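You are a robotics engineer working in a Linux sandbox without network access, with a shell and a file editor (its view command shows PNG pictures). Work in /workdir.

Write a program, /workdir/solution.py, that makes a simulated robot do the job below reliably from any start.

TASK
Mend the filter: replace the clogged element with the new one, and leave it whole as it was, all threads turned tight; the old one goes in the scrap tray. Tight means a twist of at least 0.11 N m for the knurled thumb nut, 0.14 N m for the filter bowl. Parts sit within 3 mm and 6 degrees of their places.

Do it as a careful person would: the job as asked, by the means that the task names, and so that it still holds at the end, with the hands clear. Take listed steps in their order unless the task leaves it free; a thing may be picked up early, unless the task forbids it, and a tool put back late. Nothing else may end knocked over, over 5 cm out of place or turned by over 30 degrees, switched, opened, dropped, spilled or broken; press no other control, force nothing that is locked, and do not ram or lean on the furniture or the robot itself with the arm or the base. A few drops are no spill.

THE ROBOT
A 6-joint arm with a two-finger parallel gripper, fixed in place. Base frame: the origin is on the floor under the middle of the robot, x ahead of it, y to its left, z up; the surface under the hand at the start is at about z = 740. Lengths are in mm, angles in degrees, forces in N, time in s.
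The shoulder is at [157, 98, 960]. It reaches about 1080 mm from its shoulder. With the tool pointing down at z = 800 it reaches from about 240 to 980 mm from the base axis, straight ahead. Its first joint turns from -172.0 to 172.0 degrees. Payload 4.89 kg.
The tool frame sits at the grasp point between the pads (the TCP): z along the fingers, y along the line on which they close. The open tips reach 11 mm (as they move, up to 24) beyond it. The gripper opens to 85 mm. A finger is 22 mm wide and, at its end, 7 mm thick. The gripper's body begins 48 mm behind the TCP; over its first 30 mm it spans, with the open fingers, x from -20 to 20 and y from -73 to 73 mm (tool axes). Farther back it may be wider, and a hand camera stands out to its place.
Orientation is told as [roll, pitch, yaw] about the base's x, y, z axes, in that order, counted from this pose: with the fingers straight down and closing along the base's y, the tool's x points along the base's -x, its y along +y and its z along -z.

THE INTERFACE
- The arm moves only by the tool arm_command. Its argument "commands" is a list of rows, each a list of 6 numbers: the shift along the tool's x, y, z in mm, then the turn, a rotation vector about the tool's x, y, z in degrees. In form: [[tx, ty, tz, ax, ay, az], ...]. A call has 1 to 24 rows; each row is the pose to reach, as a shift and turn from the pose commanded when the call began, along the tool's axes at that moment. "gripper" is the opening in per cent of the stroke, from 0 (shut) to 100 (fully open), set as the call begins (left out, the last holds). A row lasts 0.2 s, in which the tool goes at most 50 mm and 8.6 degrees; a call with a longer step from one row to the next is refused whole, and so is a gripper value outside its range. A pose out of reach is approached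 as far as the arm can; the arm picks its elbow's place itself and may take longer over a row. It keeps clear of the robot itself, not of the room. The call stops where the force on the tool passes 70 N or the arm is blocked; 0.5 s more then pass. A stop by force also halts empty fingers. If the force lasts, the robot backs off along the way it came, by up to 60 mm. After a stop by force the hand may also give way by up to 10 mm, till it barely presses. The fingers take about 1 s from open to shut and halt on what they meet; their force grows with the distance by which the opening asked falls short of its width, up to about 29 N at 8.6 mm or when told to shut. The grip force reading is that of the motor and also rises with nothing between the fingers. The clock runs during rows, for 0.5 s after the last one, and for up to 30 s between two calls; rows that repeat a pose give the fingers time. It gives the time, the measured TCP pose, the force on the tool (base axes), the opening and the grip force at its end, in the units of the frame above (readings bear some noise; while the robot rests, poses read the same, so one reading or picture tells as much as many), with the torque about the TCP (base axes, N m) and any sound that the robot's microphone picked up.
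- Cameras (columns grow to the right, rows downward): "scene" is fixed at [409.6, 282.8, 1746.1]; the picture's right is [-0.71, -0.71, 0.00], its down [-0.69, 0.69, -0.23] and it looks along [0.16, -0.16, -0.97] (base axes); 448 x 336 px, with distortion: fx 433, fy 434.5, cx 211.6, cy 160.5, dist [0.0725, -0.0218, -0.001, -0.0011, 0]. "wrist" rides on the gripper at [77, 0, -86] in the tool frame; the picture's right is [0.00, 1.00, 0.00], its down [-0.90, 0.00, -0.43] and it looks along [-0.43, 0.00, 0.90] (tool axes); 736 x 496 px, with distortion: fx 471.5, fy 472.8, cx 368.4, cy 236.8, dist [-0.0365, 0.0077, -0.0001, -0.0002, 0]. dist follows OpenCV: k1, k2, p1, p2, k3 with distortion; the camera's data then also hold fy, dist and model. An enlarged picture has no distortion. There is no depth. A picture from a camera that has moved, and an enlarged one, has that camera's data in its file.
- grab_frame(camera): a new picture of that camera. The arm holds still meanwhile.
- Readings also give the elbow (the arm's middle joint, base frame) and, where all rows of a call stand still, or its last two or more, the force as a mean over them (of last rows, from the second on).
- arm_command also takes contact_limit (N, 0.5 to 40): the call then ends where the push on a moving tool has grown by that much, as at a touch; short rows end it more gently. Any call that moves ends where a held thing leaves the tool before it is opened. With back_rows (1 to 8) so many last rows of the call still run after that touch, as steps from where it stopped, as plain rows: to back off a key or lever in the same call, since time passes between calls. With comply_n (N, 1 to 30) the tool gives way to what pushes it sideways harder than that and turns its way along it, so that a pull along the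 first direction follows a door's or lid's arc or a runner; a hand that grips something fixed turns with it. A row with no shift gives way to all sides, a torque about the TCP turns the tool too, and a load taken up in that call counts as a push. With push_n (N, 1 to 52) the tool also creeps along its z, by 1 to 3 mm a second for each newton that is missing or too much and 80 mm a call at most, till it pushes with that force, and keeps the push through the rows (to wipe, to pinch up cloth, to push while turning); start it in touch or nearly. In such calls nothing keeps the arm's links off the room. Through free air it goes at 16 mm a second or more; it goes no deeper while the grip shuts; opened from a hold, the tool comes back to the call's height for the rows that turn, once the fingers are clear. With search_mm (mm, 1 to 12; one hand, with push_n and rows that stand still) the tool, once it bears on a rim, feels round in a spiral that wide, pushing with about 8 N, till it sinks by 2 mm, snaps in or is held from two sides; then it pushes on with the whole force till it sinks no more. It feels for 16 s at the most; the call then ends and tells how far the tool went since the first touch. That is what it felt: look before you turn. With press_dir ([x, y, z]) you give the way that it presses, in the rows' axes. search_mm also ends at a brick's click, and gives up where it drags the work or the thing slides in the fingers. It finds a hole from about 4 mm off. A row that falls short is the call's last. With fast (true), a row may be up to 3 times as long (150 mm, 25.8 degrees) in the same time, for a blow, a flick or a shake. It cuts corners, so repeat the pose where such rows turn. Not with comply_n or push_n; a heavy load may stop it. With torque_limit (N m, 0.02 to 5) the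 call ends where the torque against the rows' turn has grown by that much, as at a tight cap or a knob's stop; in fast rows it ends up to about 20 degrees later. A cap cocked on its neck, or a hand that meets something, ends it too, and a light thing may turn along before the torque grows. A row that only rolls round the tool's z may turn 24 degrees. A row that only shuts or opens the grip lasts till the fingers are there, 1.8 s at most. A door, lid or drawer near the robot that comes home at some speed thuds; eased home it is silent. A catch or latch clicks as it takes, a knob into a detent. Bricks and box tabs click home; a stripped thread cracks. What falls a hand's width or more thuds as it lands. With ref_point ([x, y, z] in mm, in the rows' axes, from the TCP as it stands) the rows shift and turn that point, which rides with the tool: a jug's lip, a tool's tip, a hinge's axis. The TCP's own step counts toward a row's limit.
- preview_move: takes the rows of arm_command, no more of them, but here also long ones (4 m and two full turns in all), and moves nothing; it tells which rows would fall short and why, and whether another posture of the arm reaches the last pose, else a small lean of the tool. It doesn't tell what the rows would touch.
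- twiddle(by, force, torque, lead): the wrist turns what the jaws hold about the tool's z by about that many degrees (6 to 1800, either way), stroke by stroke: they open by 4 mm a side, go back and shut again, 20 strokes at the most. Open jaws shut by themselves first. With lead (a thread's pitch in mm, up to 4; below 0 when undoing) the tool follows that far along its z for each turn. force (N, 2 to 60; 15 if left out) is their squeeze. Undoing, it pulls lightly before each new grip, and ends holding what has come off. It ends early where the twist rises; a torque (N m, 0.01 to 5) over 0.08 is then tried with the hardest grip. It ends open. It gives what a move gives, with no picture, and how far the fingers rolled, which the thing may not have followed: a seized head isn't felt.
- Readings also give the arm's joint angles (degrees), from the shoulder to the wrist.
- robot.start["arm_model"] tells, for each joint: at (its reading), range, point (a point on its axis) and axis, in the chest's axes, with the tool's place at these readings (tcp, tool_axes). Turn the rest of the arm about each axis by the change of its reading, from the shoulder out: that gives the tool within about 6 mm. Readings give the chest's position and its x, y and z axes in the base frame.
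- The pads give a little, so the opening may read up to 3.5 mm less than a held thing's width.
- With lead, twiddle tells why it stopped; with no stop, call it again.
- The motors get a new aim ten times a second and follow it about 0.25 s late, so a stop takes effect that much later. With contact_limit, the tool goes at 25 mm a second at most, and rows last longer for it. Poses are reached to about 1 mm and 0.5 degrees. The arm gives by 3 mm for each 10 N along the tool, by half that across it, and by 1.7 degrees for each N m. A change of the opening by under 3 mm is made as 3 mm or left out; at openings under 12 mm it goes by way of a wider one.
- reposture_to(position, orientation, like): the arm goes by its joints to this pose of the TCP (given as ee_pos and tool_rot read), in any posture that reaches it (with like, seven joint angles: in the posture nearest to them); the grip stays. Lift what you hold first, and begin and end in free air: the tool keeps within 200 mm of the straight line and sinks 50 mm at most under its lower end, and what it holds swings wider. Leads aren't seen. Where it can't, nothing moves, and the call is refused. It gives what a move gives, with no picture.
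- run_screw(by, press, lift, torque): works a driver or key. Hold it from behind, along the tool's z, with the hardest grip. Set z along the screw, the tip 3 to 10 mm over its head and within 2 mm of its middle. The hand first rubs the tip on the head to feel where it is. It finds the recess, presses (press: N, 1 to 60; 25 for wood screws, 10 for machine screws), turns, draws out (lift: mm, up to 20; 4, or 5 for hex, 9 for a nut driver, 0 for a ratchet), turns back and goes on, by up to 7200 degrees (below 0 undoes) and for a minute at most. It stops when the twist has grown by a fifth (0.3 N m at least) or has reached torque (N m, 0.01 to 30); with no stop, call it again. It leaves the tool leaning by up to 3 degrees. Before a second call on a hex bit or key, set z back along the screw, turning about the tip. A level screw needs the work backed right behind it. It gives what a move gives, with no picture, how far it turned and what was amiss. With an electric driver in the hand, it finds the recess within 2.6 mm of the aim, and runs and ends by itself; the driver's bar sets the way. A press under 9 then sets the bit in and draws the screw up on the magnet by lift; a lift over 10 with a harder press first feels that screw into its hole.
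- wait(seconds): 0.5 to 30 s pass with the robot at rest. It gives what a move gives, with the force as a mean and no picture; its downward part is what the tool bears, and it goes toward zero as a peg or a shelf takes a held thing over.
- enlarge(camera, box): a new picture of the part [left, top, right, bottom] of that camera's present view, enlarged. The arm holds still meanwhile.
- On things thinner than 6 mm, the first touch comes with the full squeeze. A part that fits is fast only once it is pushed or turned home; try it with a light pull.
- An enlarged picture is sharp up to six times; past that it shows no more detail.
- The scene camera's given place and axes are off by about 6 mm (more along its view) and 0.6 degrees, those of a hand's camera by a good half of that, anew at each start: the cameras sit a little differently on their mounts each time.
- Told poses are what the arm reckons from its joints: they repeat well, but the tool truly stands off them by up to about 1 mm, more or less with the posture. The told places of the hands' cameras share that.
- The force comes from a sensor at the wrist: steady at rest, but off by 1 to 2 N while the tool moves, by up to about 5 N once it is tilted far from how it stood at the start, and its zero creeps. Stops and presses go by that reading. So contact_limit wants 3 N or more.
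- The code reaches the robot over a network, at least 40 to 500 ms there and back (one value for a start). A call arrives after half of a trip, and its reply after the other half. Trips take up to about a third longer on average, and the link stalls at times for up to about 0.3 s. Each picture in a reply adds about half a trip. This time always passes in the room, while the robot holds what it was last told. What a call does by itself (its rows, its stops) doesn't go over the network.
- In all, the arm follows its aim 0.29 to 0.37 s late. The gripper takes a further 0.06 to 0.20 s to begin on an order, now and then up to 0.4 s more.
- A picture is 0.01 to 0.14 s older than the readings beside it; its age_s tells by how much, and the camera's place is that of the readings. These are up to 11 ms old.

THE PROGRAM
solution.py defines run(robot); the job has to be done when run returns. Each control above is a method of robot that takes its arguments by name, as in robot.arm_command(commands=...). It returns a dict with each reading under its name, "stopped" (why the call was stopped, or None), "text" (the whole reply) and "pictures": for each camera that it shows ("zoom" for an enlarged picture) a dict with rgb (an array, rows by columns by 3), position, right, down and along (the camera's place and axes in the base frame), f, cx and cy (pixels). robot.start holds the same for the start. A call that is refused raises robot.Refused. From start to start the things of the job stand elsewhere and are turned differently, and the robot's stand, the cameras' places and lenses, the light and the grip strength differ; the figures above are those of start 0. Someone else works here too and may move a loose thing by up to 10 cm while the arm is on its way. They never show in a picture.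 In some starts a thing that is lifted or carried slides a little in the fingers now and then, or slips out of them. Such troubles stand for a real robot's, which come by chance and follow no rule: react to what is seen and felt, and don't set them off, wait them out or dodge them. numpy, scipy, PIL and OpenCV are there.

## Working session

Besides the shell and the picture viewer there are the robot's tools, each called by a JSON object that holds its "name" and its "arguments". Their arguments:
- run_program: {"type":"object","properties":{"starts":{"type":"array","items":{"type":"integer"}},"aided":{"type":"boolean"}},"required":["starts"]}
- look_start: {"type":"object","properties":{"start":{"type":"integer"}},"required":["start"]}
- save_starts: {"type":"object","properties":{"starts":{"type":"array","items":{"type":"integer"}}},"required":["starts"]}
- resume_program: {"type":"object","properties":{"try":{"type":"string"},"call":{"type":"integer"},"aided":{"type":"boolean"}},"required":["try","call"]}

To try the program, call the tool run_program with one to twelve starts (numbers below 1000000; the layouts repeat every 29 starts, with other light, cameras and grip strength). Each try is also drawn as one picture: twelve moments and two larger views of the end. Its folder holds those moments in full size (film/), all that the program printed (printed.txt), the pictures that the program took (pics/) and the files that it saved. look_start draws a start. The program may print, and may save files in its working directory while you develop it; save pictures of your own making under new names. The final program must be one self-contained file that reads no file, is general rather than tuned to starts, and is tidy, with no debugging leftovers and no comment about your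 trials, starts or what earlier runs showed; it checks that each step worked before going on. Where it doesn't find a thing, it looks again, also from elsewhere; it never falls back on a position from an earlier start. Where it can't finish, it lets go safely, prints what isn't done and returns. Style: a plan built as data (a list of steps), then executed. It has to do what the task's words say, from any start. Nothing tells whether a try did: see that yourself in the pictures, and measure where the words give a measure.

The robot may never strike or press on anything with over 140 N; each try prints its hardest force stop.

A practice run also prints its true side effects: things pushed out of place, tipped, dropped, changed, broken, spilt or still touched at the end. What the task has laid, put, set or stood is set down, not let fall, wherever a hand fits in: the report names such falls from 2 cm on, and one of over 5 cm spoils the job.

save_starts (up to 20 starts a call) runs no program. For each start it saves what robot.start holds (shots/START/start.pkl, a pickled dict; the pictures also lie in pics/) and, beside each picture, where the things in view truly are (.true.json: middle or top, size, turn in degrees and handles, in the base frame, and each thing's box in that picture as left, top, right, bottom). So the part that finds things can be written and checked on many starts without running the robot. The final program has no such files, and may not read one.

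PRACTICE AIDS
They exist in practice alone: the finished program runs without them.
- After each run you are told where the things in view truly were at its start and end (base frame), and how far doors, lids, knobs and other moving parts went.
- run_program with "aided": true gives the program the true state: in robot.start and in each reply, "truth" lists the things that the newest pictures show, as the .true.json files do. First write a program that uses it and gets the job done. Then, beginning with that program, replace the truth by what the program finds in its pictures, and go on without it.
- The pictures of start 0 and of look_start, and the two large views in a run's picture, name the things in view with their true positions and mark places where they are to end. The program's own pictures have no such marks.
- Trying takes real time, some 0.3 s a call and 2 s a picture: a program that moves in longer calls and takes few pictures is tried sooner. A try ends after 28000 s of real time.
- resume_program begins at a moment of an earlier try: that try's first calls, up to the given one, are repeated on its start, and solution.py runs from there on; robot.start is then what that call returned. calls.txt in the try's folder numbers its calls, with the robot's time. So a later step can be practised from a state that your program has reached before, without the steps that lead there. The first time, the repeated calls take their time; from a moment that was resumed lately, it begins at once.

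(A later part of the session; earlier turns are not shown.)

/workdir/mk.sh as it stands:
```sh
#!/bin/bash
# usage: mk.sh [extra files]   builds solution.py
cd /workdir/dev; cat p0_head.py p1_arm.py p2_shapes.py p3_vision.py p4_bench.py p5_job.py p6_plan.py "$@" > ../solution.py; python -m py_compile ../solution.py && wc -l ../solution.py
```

```bash
cd /workdir; for r in runs/044_start173 runs/045_start*; do echo -n "$r "; awk '/> tighten/{f=1;n=$3} f&&/ T /{for(i=1;i<=NF;i++) if($i=="T"){t=$(i+1); if(t<0)t=-t; if(t>m)m=t}} f&&/> shows_fitted/{printf "%s %.2f  ",n,m; f=0;m=0} /snap/{printf "snap "}' $r/log.txt; echo; done; ./mk.sh; cp solution.py sol_046.py; rm -rf dev_046; cp -r dev dev_046; grep -c "spy\|Spy\|DBG\|truth" solution.py; sed -n '/^def window_turn/,/^def areas/p;/def guess_table_colour/,/def off_leaflet/p' solution.py; tail -55 solution.py | head -12
```

```text
runs/044_start173 thumb 0.19  filter 0.22  snap 
runs/045_start107 thumb 0.18  filter 0.22  snap 
runs/045_start134 thumb 0.20  filter 0.23  snap 
runs/045_start148 thumb 0.17  filter 0.23  snap 
runs/045_start165 thumb 0.17  filter 0.23  snap 
1666 ../solution.py
0
def window_turn(pose, view):
    """How clearly the guard's windows show, and by how much they are turned from the x and y axes of its pose."""
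    half, sill, top = WINDOW
    outward = (pose.axes @ turn("z", grid(range(360))))[..., 0]

    def edge_at(z, tangents):
        points = pose(z * UP) + GUARD.radius * outward
        seen = view.shows(points) & ((unit(view.camera.origin - points) * outward).sum(1) > 0.12)
        return (view.edge_support(*view.curve(points, tangents), view.tensor) * seen).reshape(4, 90).max(0)

    sides = np.mean([edge_at(z, pose.axis) for z in range(sill, top, 2)], 0)
    tops = np.mean([edge_at(z, np.cross(pose.axis, outward)) for z in (top - 1, top, top + 1)], 0)
    scores = np.roll(sides, half) * np.roll(sides, -half) * np.mean([np.roll(tops, k) for k in range(-half, half)], 0)
    return scores.max() ** (1 / 3), (scores.argmax() + 45) % 90 - 45


def colour_at(points, views):
    return np.median(np.vstack([view.sample(view.rgb, view.pixels(points))[view.shows(points)] for view in views]), 0)


def areas(thing, views, table_colour):
    def guess_table_colour(self, views):
        """Take the pictures' middling colour for the table's; if it is burnt out, that of what is pale but is not."""
        pixels = np.vstack([view.rgb[view.free > 0] for view in views])
        if np.median(pixels, 0).max() > BURNT_OUT:
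            pixels = pixels[(pixels.max(1) < BURNT_OUT) & (pixels.min(1) > 160)]
        self.table_colour = np.median(pixels, 0)

    def take_in(self, views, overview):
        """Learn the table's colour round the board and the tray, its front edge, and where the leaflet stands.

        Where white is too bright for the hand camera, the board tells the colour and the overview the leaflet.
        """
        board = self.places[BOARD]
        bare = np.vstack([self.places[thing](circle(0.5 * thing.size + 60, 0)[0]) for thing in (BOARD, TRAY)])
        self.table_colour = shown = colour_at(bare, views)
        if shown.max() > BURNT_OUT:
            self.table_colour = (colour_at(board(circle(55, FLOORS[BOARD])[0]), views) + 6) / np.exp(BOARD.ratios) - 6
        self.edge = straight_front(areas(TABLE_TOP, views, self.table_colour))
        if shown.mean() > GLARING:
            views = [overview]
        paper = areas(PAPER, views, colour_at(bare, views))
        behind = paper[:, 0] - board.origin[0]
        paper = paper[(behind > 0) & (behind < 800)]
        if len(paper):
            self.leaflet = leaflet_faces(paper)

    def off_leaflet(self, points):
        if self.held:
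            self.feel(self.arm.aim.at(TABLE), 2.5)
            self.let_go()


# ---------------------------------------------------------------- the plan

PLAN = [
    ("look over the bench", Job.survey),
    ("measure the filter", Job.measure_filter),
    ("stand the new element ready", Job.make_ready, NEW),
    ("pull off the guard", Job.park, GUARD),
```

{"name": "run_program", "arguments": {"starts": [174,175,176,177,178,179,180,181,182,183,184,185], "aided": false}}

```text
start 174: the program ran to its end; ended at 758 s after 345 calls; force stops 0; side effects: none; picture: runs/046_start174/film.png
truly, at the start (base frame, mm): filter head middle [686.0, 140.0, 796.0], turned -121.0 degrees; new element middle [534.0, 428.0, 773.0], turned -107.0 degrees; knurled thumb nut middle [686.0, 140.0, 851.0], turned -121.0 degrees; filter bowl middle [686.0, 140.0, 833.0], turned -121.0 degrees; bowl guard middle [686.0, 140.0, 828.0], turned -121.0 degrees; clogged element middle [686.0, 140.0, 815.0], turned -121.0 degrees; scrap tray top [549.0, -48.0, 744.0], turned -78.0 degrees; scrap tray middle [549.0, -48.0, 752.0], turned -78.0 degrees; filter service board middle [590.0, 423.0, 747.0], turned -87.0 degrees; air filter leaflet middle [909.0, 228.0, 873.0], turned -88.0 degrees
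truly, at the end (base frame, mm): filter head middle [685.0, 139.0, 796.0], turned -122.0 degrees; new element middle [686.0, 139.0, 815.0], turned -55.0 degrees; knurled thumb nut middle [685.0, 139.0, 851.0], turned -53.0 degrees; filter bowl middle [685.0, 139.0, 833.0], turned 127.0 degrees; bowl guard middle [685.0, 139.0, 828.0], turned -123.0 degrees; clogged element middle [550.0, -49.0, 763.0], turned -124.0 degrees; scrap tray top [549.0, -48.0, 744.0], turned -78.0 degrees; scrap tray middle [549.0, -48.0, 752.0], turned -78.0 degrees
The filter is mended.

start 175: the program ran to its end; ended at 747 s after 331 calls; force stops 0; side effects: none; picture: runs/046_start175/film.png
truly, at the start (base frame, mm): filter head middle [707.0, 168.0, 796.0], turned -80.0 degrees; new element middle [733.0, 416.0, 773.0], turned 15.0 degrees; filter bowl middle [707.0, 168.0, 833.0], turned -80.0 degrees; bowl guard middle [707.0, 168.0, 828.0], turned -80.0 degrees; clogged element middle [707.0, 168.0, 815.0], turned -80.0 degrees; scrap tray top [710.0, -13.0, 744.0], turned -128.0 degrees; scrap tray middle [710.0, -13.0, 752.0], turned -128.0 degrees
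truly, at the end (base frame, mm): filter head middle [706.0, 168.0, 796.0], turned -80.0 degrees; knurled thumb nut middle [706.0, 168.0, 851.0], turned -5.0 degrees; filter bowl middle [706.0, 168.0, 833.0], turned 170.0 degrees; bowl guard middle [706.0, 168.0, 828.0], turned -80.0 degrees; clogged element middle [709.0, -13.0, 763.0], turned -81.0 degrees; scrap tray top [710.0, -13.0, 744.0], turned -128.0 degrees; scrap tray middle [710.0, -13.0, 752.0], turned -128.0 degrees
The filter is mended.

start 176: the program ran to its end; ended at 966 s after 404 calls; force stops 0; side effects: none; picture: runs/046_start176/film.png
truly, at the start (base frame, mm): filter head middle [670.0, 170.0, 796.0], turned -71.0 degrees; new element middle [671.0, 434.0, 773.0], turned 131.0 degrees; filter bowl middle [670.0, 170.0, 833.0], turned -71.0 degrees; bowl guard middle [670.0, 170.0, 828.0], turned -71.0 degrees; clogged element middle [670.0, 170.0, 815.0], turned -71.0 degrees; scrap tray top [614.0, -1.0, 744.0], turned -92.0 degrees; scrap tray middle [614.0, -1.0, 752.0], turned -92.0 degrees
truly, at the end (base frame, mm): filter head middle [669.0, 169.0, 796.0], turned -71.0 degrees; knurled thumb nut middle [669.0, 169.0, 851.0], turned -4.0 degrees; filter bowl middle [669.0, 169.0, 833.0], turned 115.0 degrees; bowl guard middle [669.0, 169.0, 828.0], turned -71.0 degrees; clogged element middle [611.0, 0.0, 763.0], turned -71.0 degrees; scrap tray top [614.0, -1.0, 744.0], turned -92.0 degrees; scrap tray middle [614.0, -1.0, 752.0], turned -92.0 degrees
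screw the bowl tight: it slipped out of the fingers
screw the bowl tight: it slipped out of the fingers
The filter is mended.

start 177: the program ran to its end; ended at 706 s after 331 calls; force stops 0; side effects: none; picture: runs/046_start177/film.png
truly, at the start (base frame, mm): filter head middle [880.0, 155.0, 796.0], turned -72.0 degrees; new element middle [869.0, 302.0, 754.0], turned 17.0 degrees; filter bowl middle [880.0, 155.0, 833.0], turned -72.0 degrees; bowl guard middle [880.0, 155.0, 828.0], turned -72.0 degrees; clogged element middle [880.0, 155.0, 815.0], turned -72.0 degrees; scrap tray top [744.0, -21.0, 744.0], turned -91.0 degrees
truly, at the end (base frame, mm): filter head middle [880.0, 155.0, 796.0], turned -72.0 degrees; new element middle [880.0, 154.0, 815.0], turned 49.0 degrees; filter bowl middle [880.0, 155.0, 833.0], turned 175.0 degrees; bowl guard middle [880.0, 155.0, 828.0], turned -72.0 degrees; clogged element middle [741.0, -21.0, 763.0], turned -71.0 degrees; scrap tray top [744.0, -21.0, 744.0], turned -91.0 degrees; scrap tray middle [744.0, -21.0, 752.0], turned -91.0 degrees
The filter is mended.

start 178: the program ran to its end; ended at 832 s after 340 calls; force stops 0; side effects: none; picture: runs/046_start178/film.png
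truly, at the start (base frame, mm): filter head middle [754.0, 212.0, 796.0], turned -74.0 degrees; new element middle [832.0, 442.0, 773.0], turned 162.0 degrees; filter bowl middle [754.0, 212.0, 833.0], turned -74.0 degrees; bowl guard middle [754.0, 212.0, 828.0], turned -74.0 degrees; clogged element middle [754.0, 212.0, 815.0], turned -74.0 degrees; scrap tray top [777.0, 13.0, 744.0], turned -126.0 degrees; filter service board middle [774.0, 487.0, 747.0], turned -86.0 degrees; scrap tray middle [777.0, 13.0, 752.0], turned -126.0 degrees
truly, at the end (base frame, mm): filter head middle [754.0, 212.0, 796.0], turned -74.0 degrees; new element middle [755.0, 212.0, 815.0], turned -148.0 degrees; filter bowl middle [754.0, 212.0, 833.0], turned 168.0 degrees; bowl guard middle [754.0, 212.0, 828.0], turned -74.0 degrees; clogged element middle [776.0, 13.0, 763.0], turned -74.0 degrees; scrap tray top [777.0, 13.0, 744.0], turned -126.0 degrees; scrap tray middle [777.0, 13.0, 752.0], turned -126.0 degrees
The filter is mended.

start 179: the program ran to its end; ended at 741 s after 316 calls; force stops 0; side effects: none; picture: runs/046_start179/film.png
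truly, at the start (base frame, mm): filter head middle [668.0, 212.0, 796.0], turned -82.0 degrees; new element middle [597.0, 441.0, 773.0], turned -169.0 degrees; filter bowl middle [668.0, 212.0, 833.0], turned -82.0 degrees; bowl guard middle [668.0, 212.0, 828.0], turned -82.0 degrees; scrap tray top [601.0, 51.0, 744.0], turned -105.0 degrees; scrap tray middle [601.0, 51.0, 752.0], turned -105.0 degrees
truly, at the end (base frame, mm): filter head middle [669.0, 213.0, 796.0], turned -83.0 degrees; knurled thumb nut middle [669.0, 213.0, 851.0], turned -12.0 degrees; filter bowl middle [669.0, 213.0, 833.0], turned 162.0 degrees; bowl guard middle [669.0, 213.0, 828.0], turned -84.0 degrees; clogged element middle [600.0, 51.0, 763.0], turned -82.0 degrees; scrap tray top [601.0, 51.0, 744.0], turned -105.0 degrees; scrap tray middle [601.0, 51.0, 752.0], turned -105.0 degrees
The filter is mended.

start 180: the program ran to its end; ended at 824 s after 339 calls; force stops 0; side effects: none; picture: runs/046_start180/film.png
truly, at the start (base frame, mm): filter head middle [746.0, 55.0, 796.0], turned -34.0 degrees; new element middle [690.0, 359.0, 773.0], turned 17.0 degrees; filter bowl middle [746.0, 55.0, 833.0], turned -34.0 degrees; bowl guard middle [746.0, 55.0, 828.0], turned -34.0 degrees; clogged element middle [746.0, 55.0, 815.0], turned -34.0 degrees; scrap tray top [710.0, -106.0, 744.0], turned -95.0 degrees; scrap tray middle [710.0, -106.0, 752.0], turned -95.0 degrees; filter service board middle [740.0, 342.0, 747.0], turned -90.0 degrees
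truly, at the end (base frame, mm): filter head middle [746.0, 55.0, 796.0], turned -33.0 degrees; new element middle [746.0, 55.0, 815.0], turned 77.0 degrees; knurled thumb nut middle [746.0, 55.0, 851.0], turned 42.0 degrees; filter bowl middle [746.0, 55.0, 833.0], turned -147.0 degrees; bowl guard middle [746.0, 55.0, 828.0], turned -33.0 degrees; clogged element middle [708.0, -106.0, 763.0], turned -34.0 degrees; scrap tray top [710.0, -106.0, 744.0], turned -95.0 degrees; scrap tray middle [710.0, -106.0, 752.0], turned -95.0 degrees
The filter is mended.

start 181: the program ran to its end; ended at 682 s after 333 calls; force stops 0; side effects: none; picture: runs/046_start181/film.png
truly, at the start (base frame, mm): filter head middle [704.0, 112.0, 796.0], turned -118.0 degrees; new element middle [614.0, 310.0, 773.0], turned 46.0 degrees; filter bowl middle [704.0, 112.0, 833.0], turned -118.0 degrees; bowl guard middle [704.0, 112.0, 828.0], turned -118.0 degrees; scrap tray top [678.0, -65.0, 744.0], turned -84.0 degrees; filter service board middle [639.0, 348.0, 747.0], turned -73.0 degrees
truly, at the end (base frame, mm): filter head middle [703.0, 112.0, 796.0], turned -118.0 degrees; knurled thumb nut middle [703.0, 112.0, 851.0], turned -48.0 degrees; filter bowl middle [703.0, 112.0, 833.0], turned 128.0 degrees; bowl guard middle [703.0, 112.0, 828.0], turned -118.0 degrees; clogged element middle [677.0, -65.0, 763.0], turned -118.0 degrees; scrap tray top [678.0, -65.0, 744.0], turned -84.0 degrees; scrap tray middle [678.0, -65.0, 752.0], turned -84.0 degrees; air filter leaflet middle [929.0, 128.0, 873.0], turned -98.0 degrees
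The filter is mended.

start 182: the program ran to its end; ended at 805 s after 366 calls; force stops 0; side effects: none; picture: runs/046_start182/film.png
truly, at the start (base frame, mm): filter head middle [646.0, 186.0, 796.0], turned -116.0 degrees; new element middle [616.0, 361.0, 773.0], turned 171.0 degrees; filter bowl middle [646.0, 186.0, 833.0], turned -116.0 degrees; bowl guard middle [646.0, 186.0, 828.0], turned -116.0 degrees; clogged element middle [646.0, 186.0, 815.0], turned -116.0 degrees; scrap tray top [574.0, 6.0, 744.0], turned -55.0 degrees; filter service board middle [586.0, 426.0, 747.0], turned -77.0 degrees
truly, at the end (base frame, mm): filter head middle [646.0, 186.0, 796.0], turned -116.0 degrees; new element middle [646.0, 185.0, 815.0], turned -150.0 degrees; knurled thumb nut middle [646.0, 186.0, 851.0], turned -45.0 degrees; filter bowl middle [646.0, 186.0, 833.0], turned -10.0 degrees; bowl guard middle [646.0, 186.0, 828.0], turned -116.0 degrees; clogged element middle [575.0, 3.0, 763.0], turned -117.0 degrees; scrap tray top [574.0, 6.0, 744.0], turned -55.0 degrees; scrap tray middle [574.0, 6.0, 752.0], turned -55.0 degrees
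screw the bowl tight: the filter bowl binds on its thread
The filter is mended.

start 183: the program ran to its end; ended at 697 s after 334 calls; force stops 0; side effects: none; picture: runs/046_start183/film.png
truly, at the start (base frame, mm): filter head middle [664.0, 225.0, 796.0], turned -78.0 degrees; new element middle [665.0, 405.0, 754.0], turned -170.0 degrees; filter bowl middle [664.0, 225.0, 833.0], turned -78.0 degrees; bowl guard middle [664.0, 225.0, 828.0], turned -78.0 degrees; scrap tray top [673.0, 47.0, 744.0], turned -75.0 degrees; scrap tray middle [673.0, 47.0, 752.0], turned -75.0 degrees
truly, at the end (base frame, mm): filter head middle [664.0, 224.0, 796.0], turned -78.0 degrees; knurled thumb nut middle [664.0, 224.0, 851.0], turned -24.0 degrees; filter bowl middle [664.0, 224.0, 833.0], turned 171.0 degrees; bowl guard middle [664.0, 224.0, 828.0], turned -78.0 degrees; clogged element middle [672.0, 47.0, 763.0], turned -78.0 degrees; scrap tray top [673.0, 47.0, 744.0], turned -75.0 degrees; scrap tray middle [673.0, 47.0, 752.0], turned -75.0 degrees
The filter is mended.

start 184: the program ran to its end; ended at 700 s after 332 calls; force stops 0; side effects: none; picture: runs/046_start184/film.png
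truly, at the start (base frame, mm): filter head middle [764.0, 271.0, 796.0], turned -113.0 degrees; new element middle [719.0, 577.0, 773.0], turned 86.0 degrees; filter bowl middle [764.0, 271.0, 833.0], turned -113.0 degrees; bowl guard middle [764.0, 271.0, 828.0], turned -113.0 degrees; clogged element middle [764.0, 271.0, 815.0], turned -113.0 degrees; scrap tray top [697.0, 105.0, 744.0], turned -74.0 degrees; scrap tray middle [697.0, 105.0, 752.0], turned -74.0 degrees
truly, at the end (base frame, mm): filter head middle [764.0, 270.0, 796.0], turned -114.0 degrees; new element middle [765.0, 270.0, 815.0], turned 112.0 degrees; filter bowl middle [764.0, 270.0, 833.0], turned 132.0 degrees; bowl guard middle [764.0, 270.0, 828.0], turned -113.0 degrees; clogged element middle [697.0, 106.0, 763.0], turned -113.0 degrees; scrap tray top [697.0, 105.0, 744.0], turned -74.0 degrees; scrap tray middle [697.0, 105.0, 752.0], turned -74.0 degrees
stand the new element ready: the new element is no longer where it was
The filter is mended.

start 185: the program ran to its end; ended at 782 s after 309 calls; force stops 0; side effects: none; picture: runs/046_start185/film.png
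truly, at the start (base frame, mm): filter head middle [801.0, 146.0, 796.0], turned -105.0 degrees; new element middle [745.0, 322.0, 773.0], turned -135.0 degrees; baffle disc middle [801.0, 146.0, 839.0], turned -105.0 degrees; filter bowl middle [801.0, 146.0, 833.0], turned -105.0 degrees; bowl guard middle [801.0, 146.0, 828.0], turned -105.0 degrees; clogged element middle [801.0, 146.0, 815.0], turned -105.0 degrees; scrap tray top [745.0, -52.0, 744.0], turned -115.0 degrees; filter service board middle [742.0, 425.0, 747.0], turned -87.0 degrees
truly, at the end (base frame, mm): filter head middle [801.0, 146.0, 796.0], turned -105.0 degrees; filter bowl middle [801.0, 146.0, 833.0], turned 139.0 degrees; bowl guard middle [801.0, 146.0, 828.0], turned -106.0 degrees; clogged element middle [744.0, -51.0, 763.0], turned -105.0 degrees; scrap tray top [745.0, -52.0, 744.0], turned -115.0 degrees; scrap tray middle [745.0, -52.0, 752.0], turned -115.0 degrees
The filter is mended.
```

```bash
cd /workdir && cmp solution.py sol_046.py && echo same && wc -l solution.py && grep -nE "truth|open\(|pickle|np\.load|imread|imwrite|spy" solution.py | head; ls runs | grep ^046; for s in 176 182 184; do echo "== $s"; cat runs/046_start$s/printed.txt; ls runs/046_start$s; done
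```

```text
same
1666 solution.py
046_start174
046_start175
046_start176
046_start177
046_start178
046_start179
046_start180
046_start181
046_start182
046_start183
046_start184
046_start185
== 176
screw the bowl tight: it slipped out of the fingers
screw the bowl tight: it slipped out of the fingers
The filter is mended.
calls.txt
film
film.png
pics
printed.txt
solution.py
== 182
screw the bowl tight: the filter bowl binds on its thread
The filter is mended.
calls.txt
film
film.png
pics
printed.txt
solution.py
== 184
stand the new element ready: the new element is no longer where it was
The filter is mended.
calls.txt
film
film.png
pics
printed.txt
solution.py
```

View /workdir/runs/046_start176/film.png

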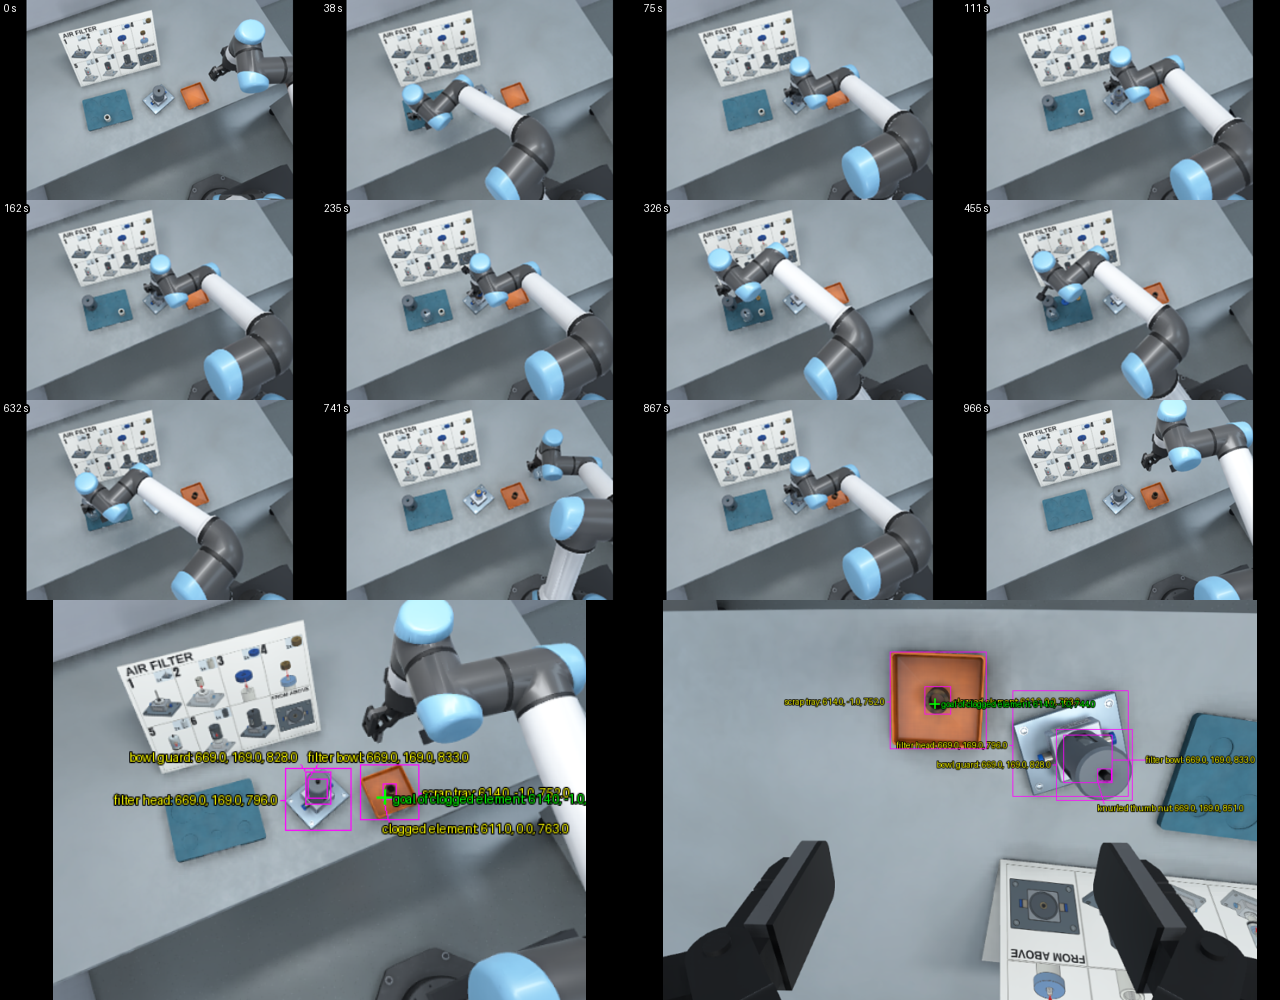

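View /workdir/runs/046_start182/film.png

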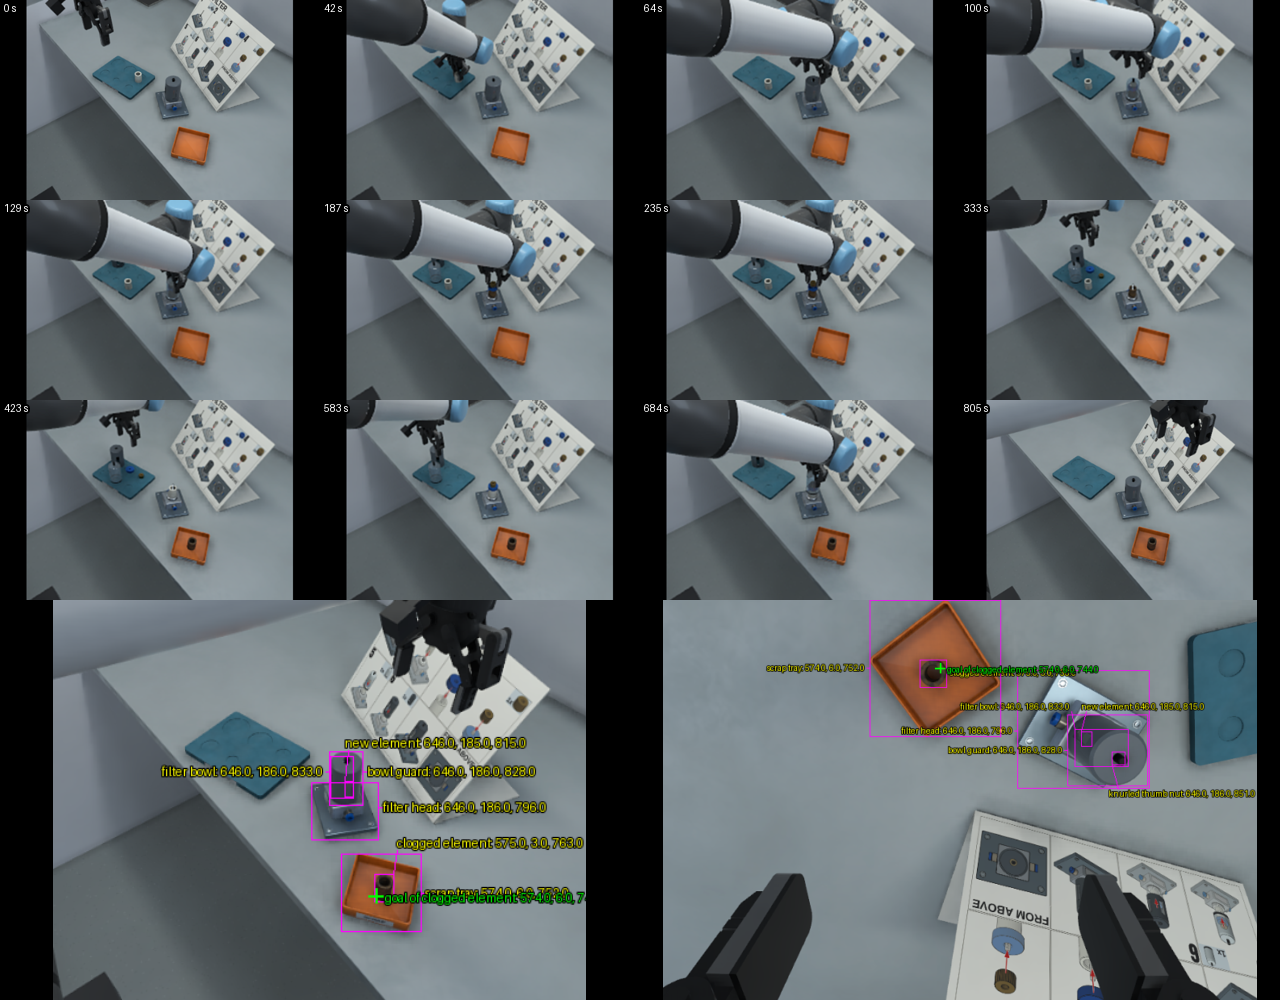

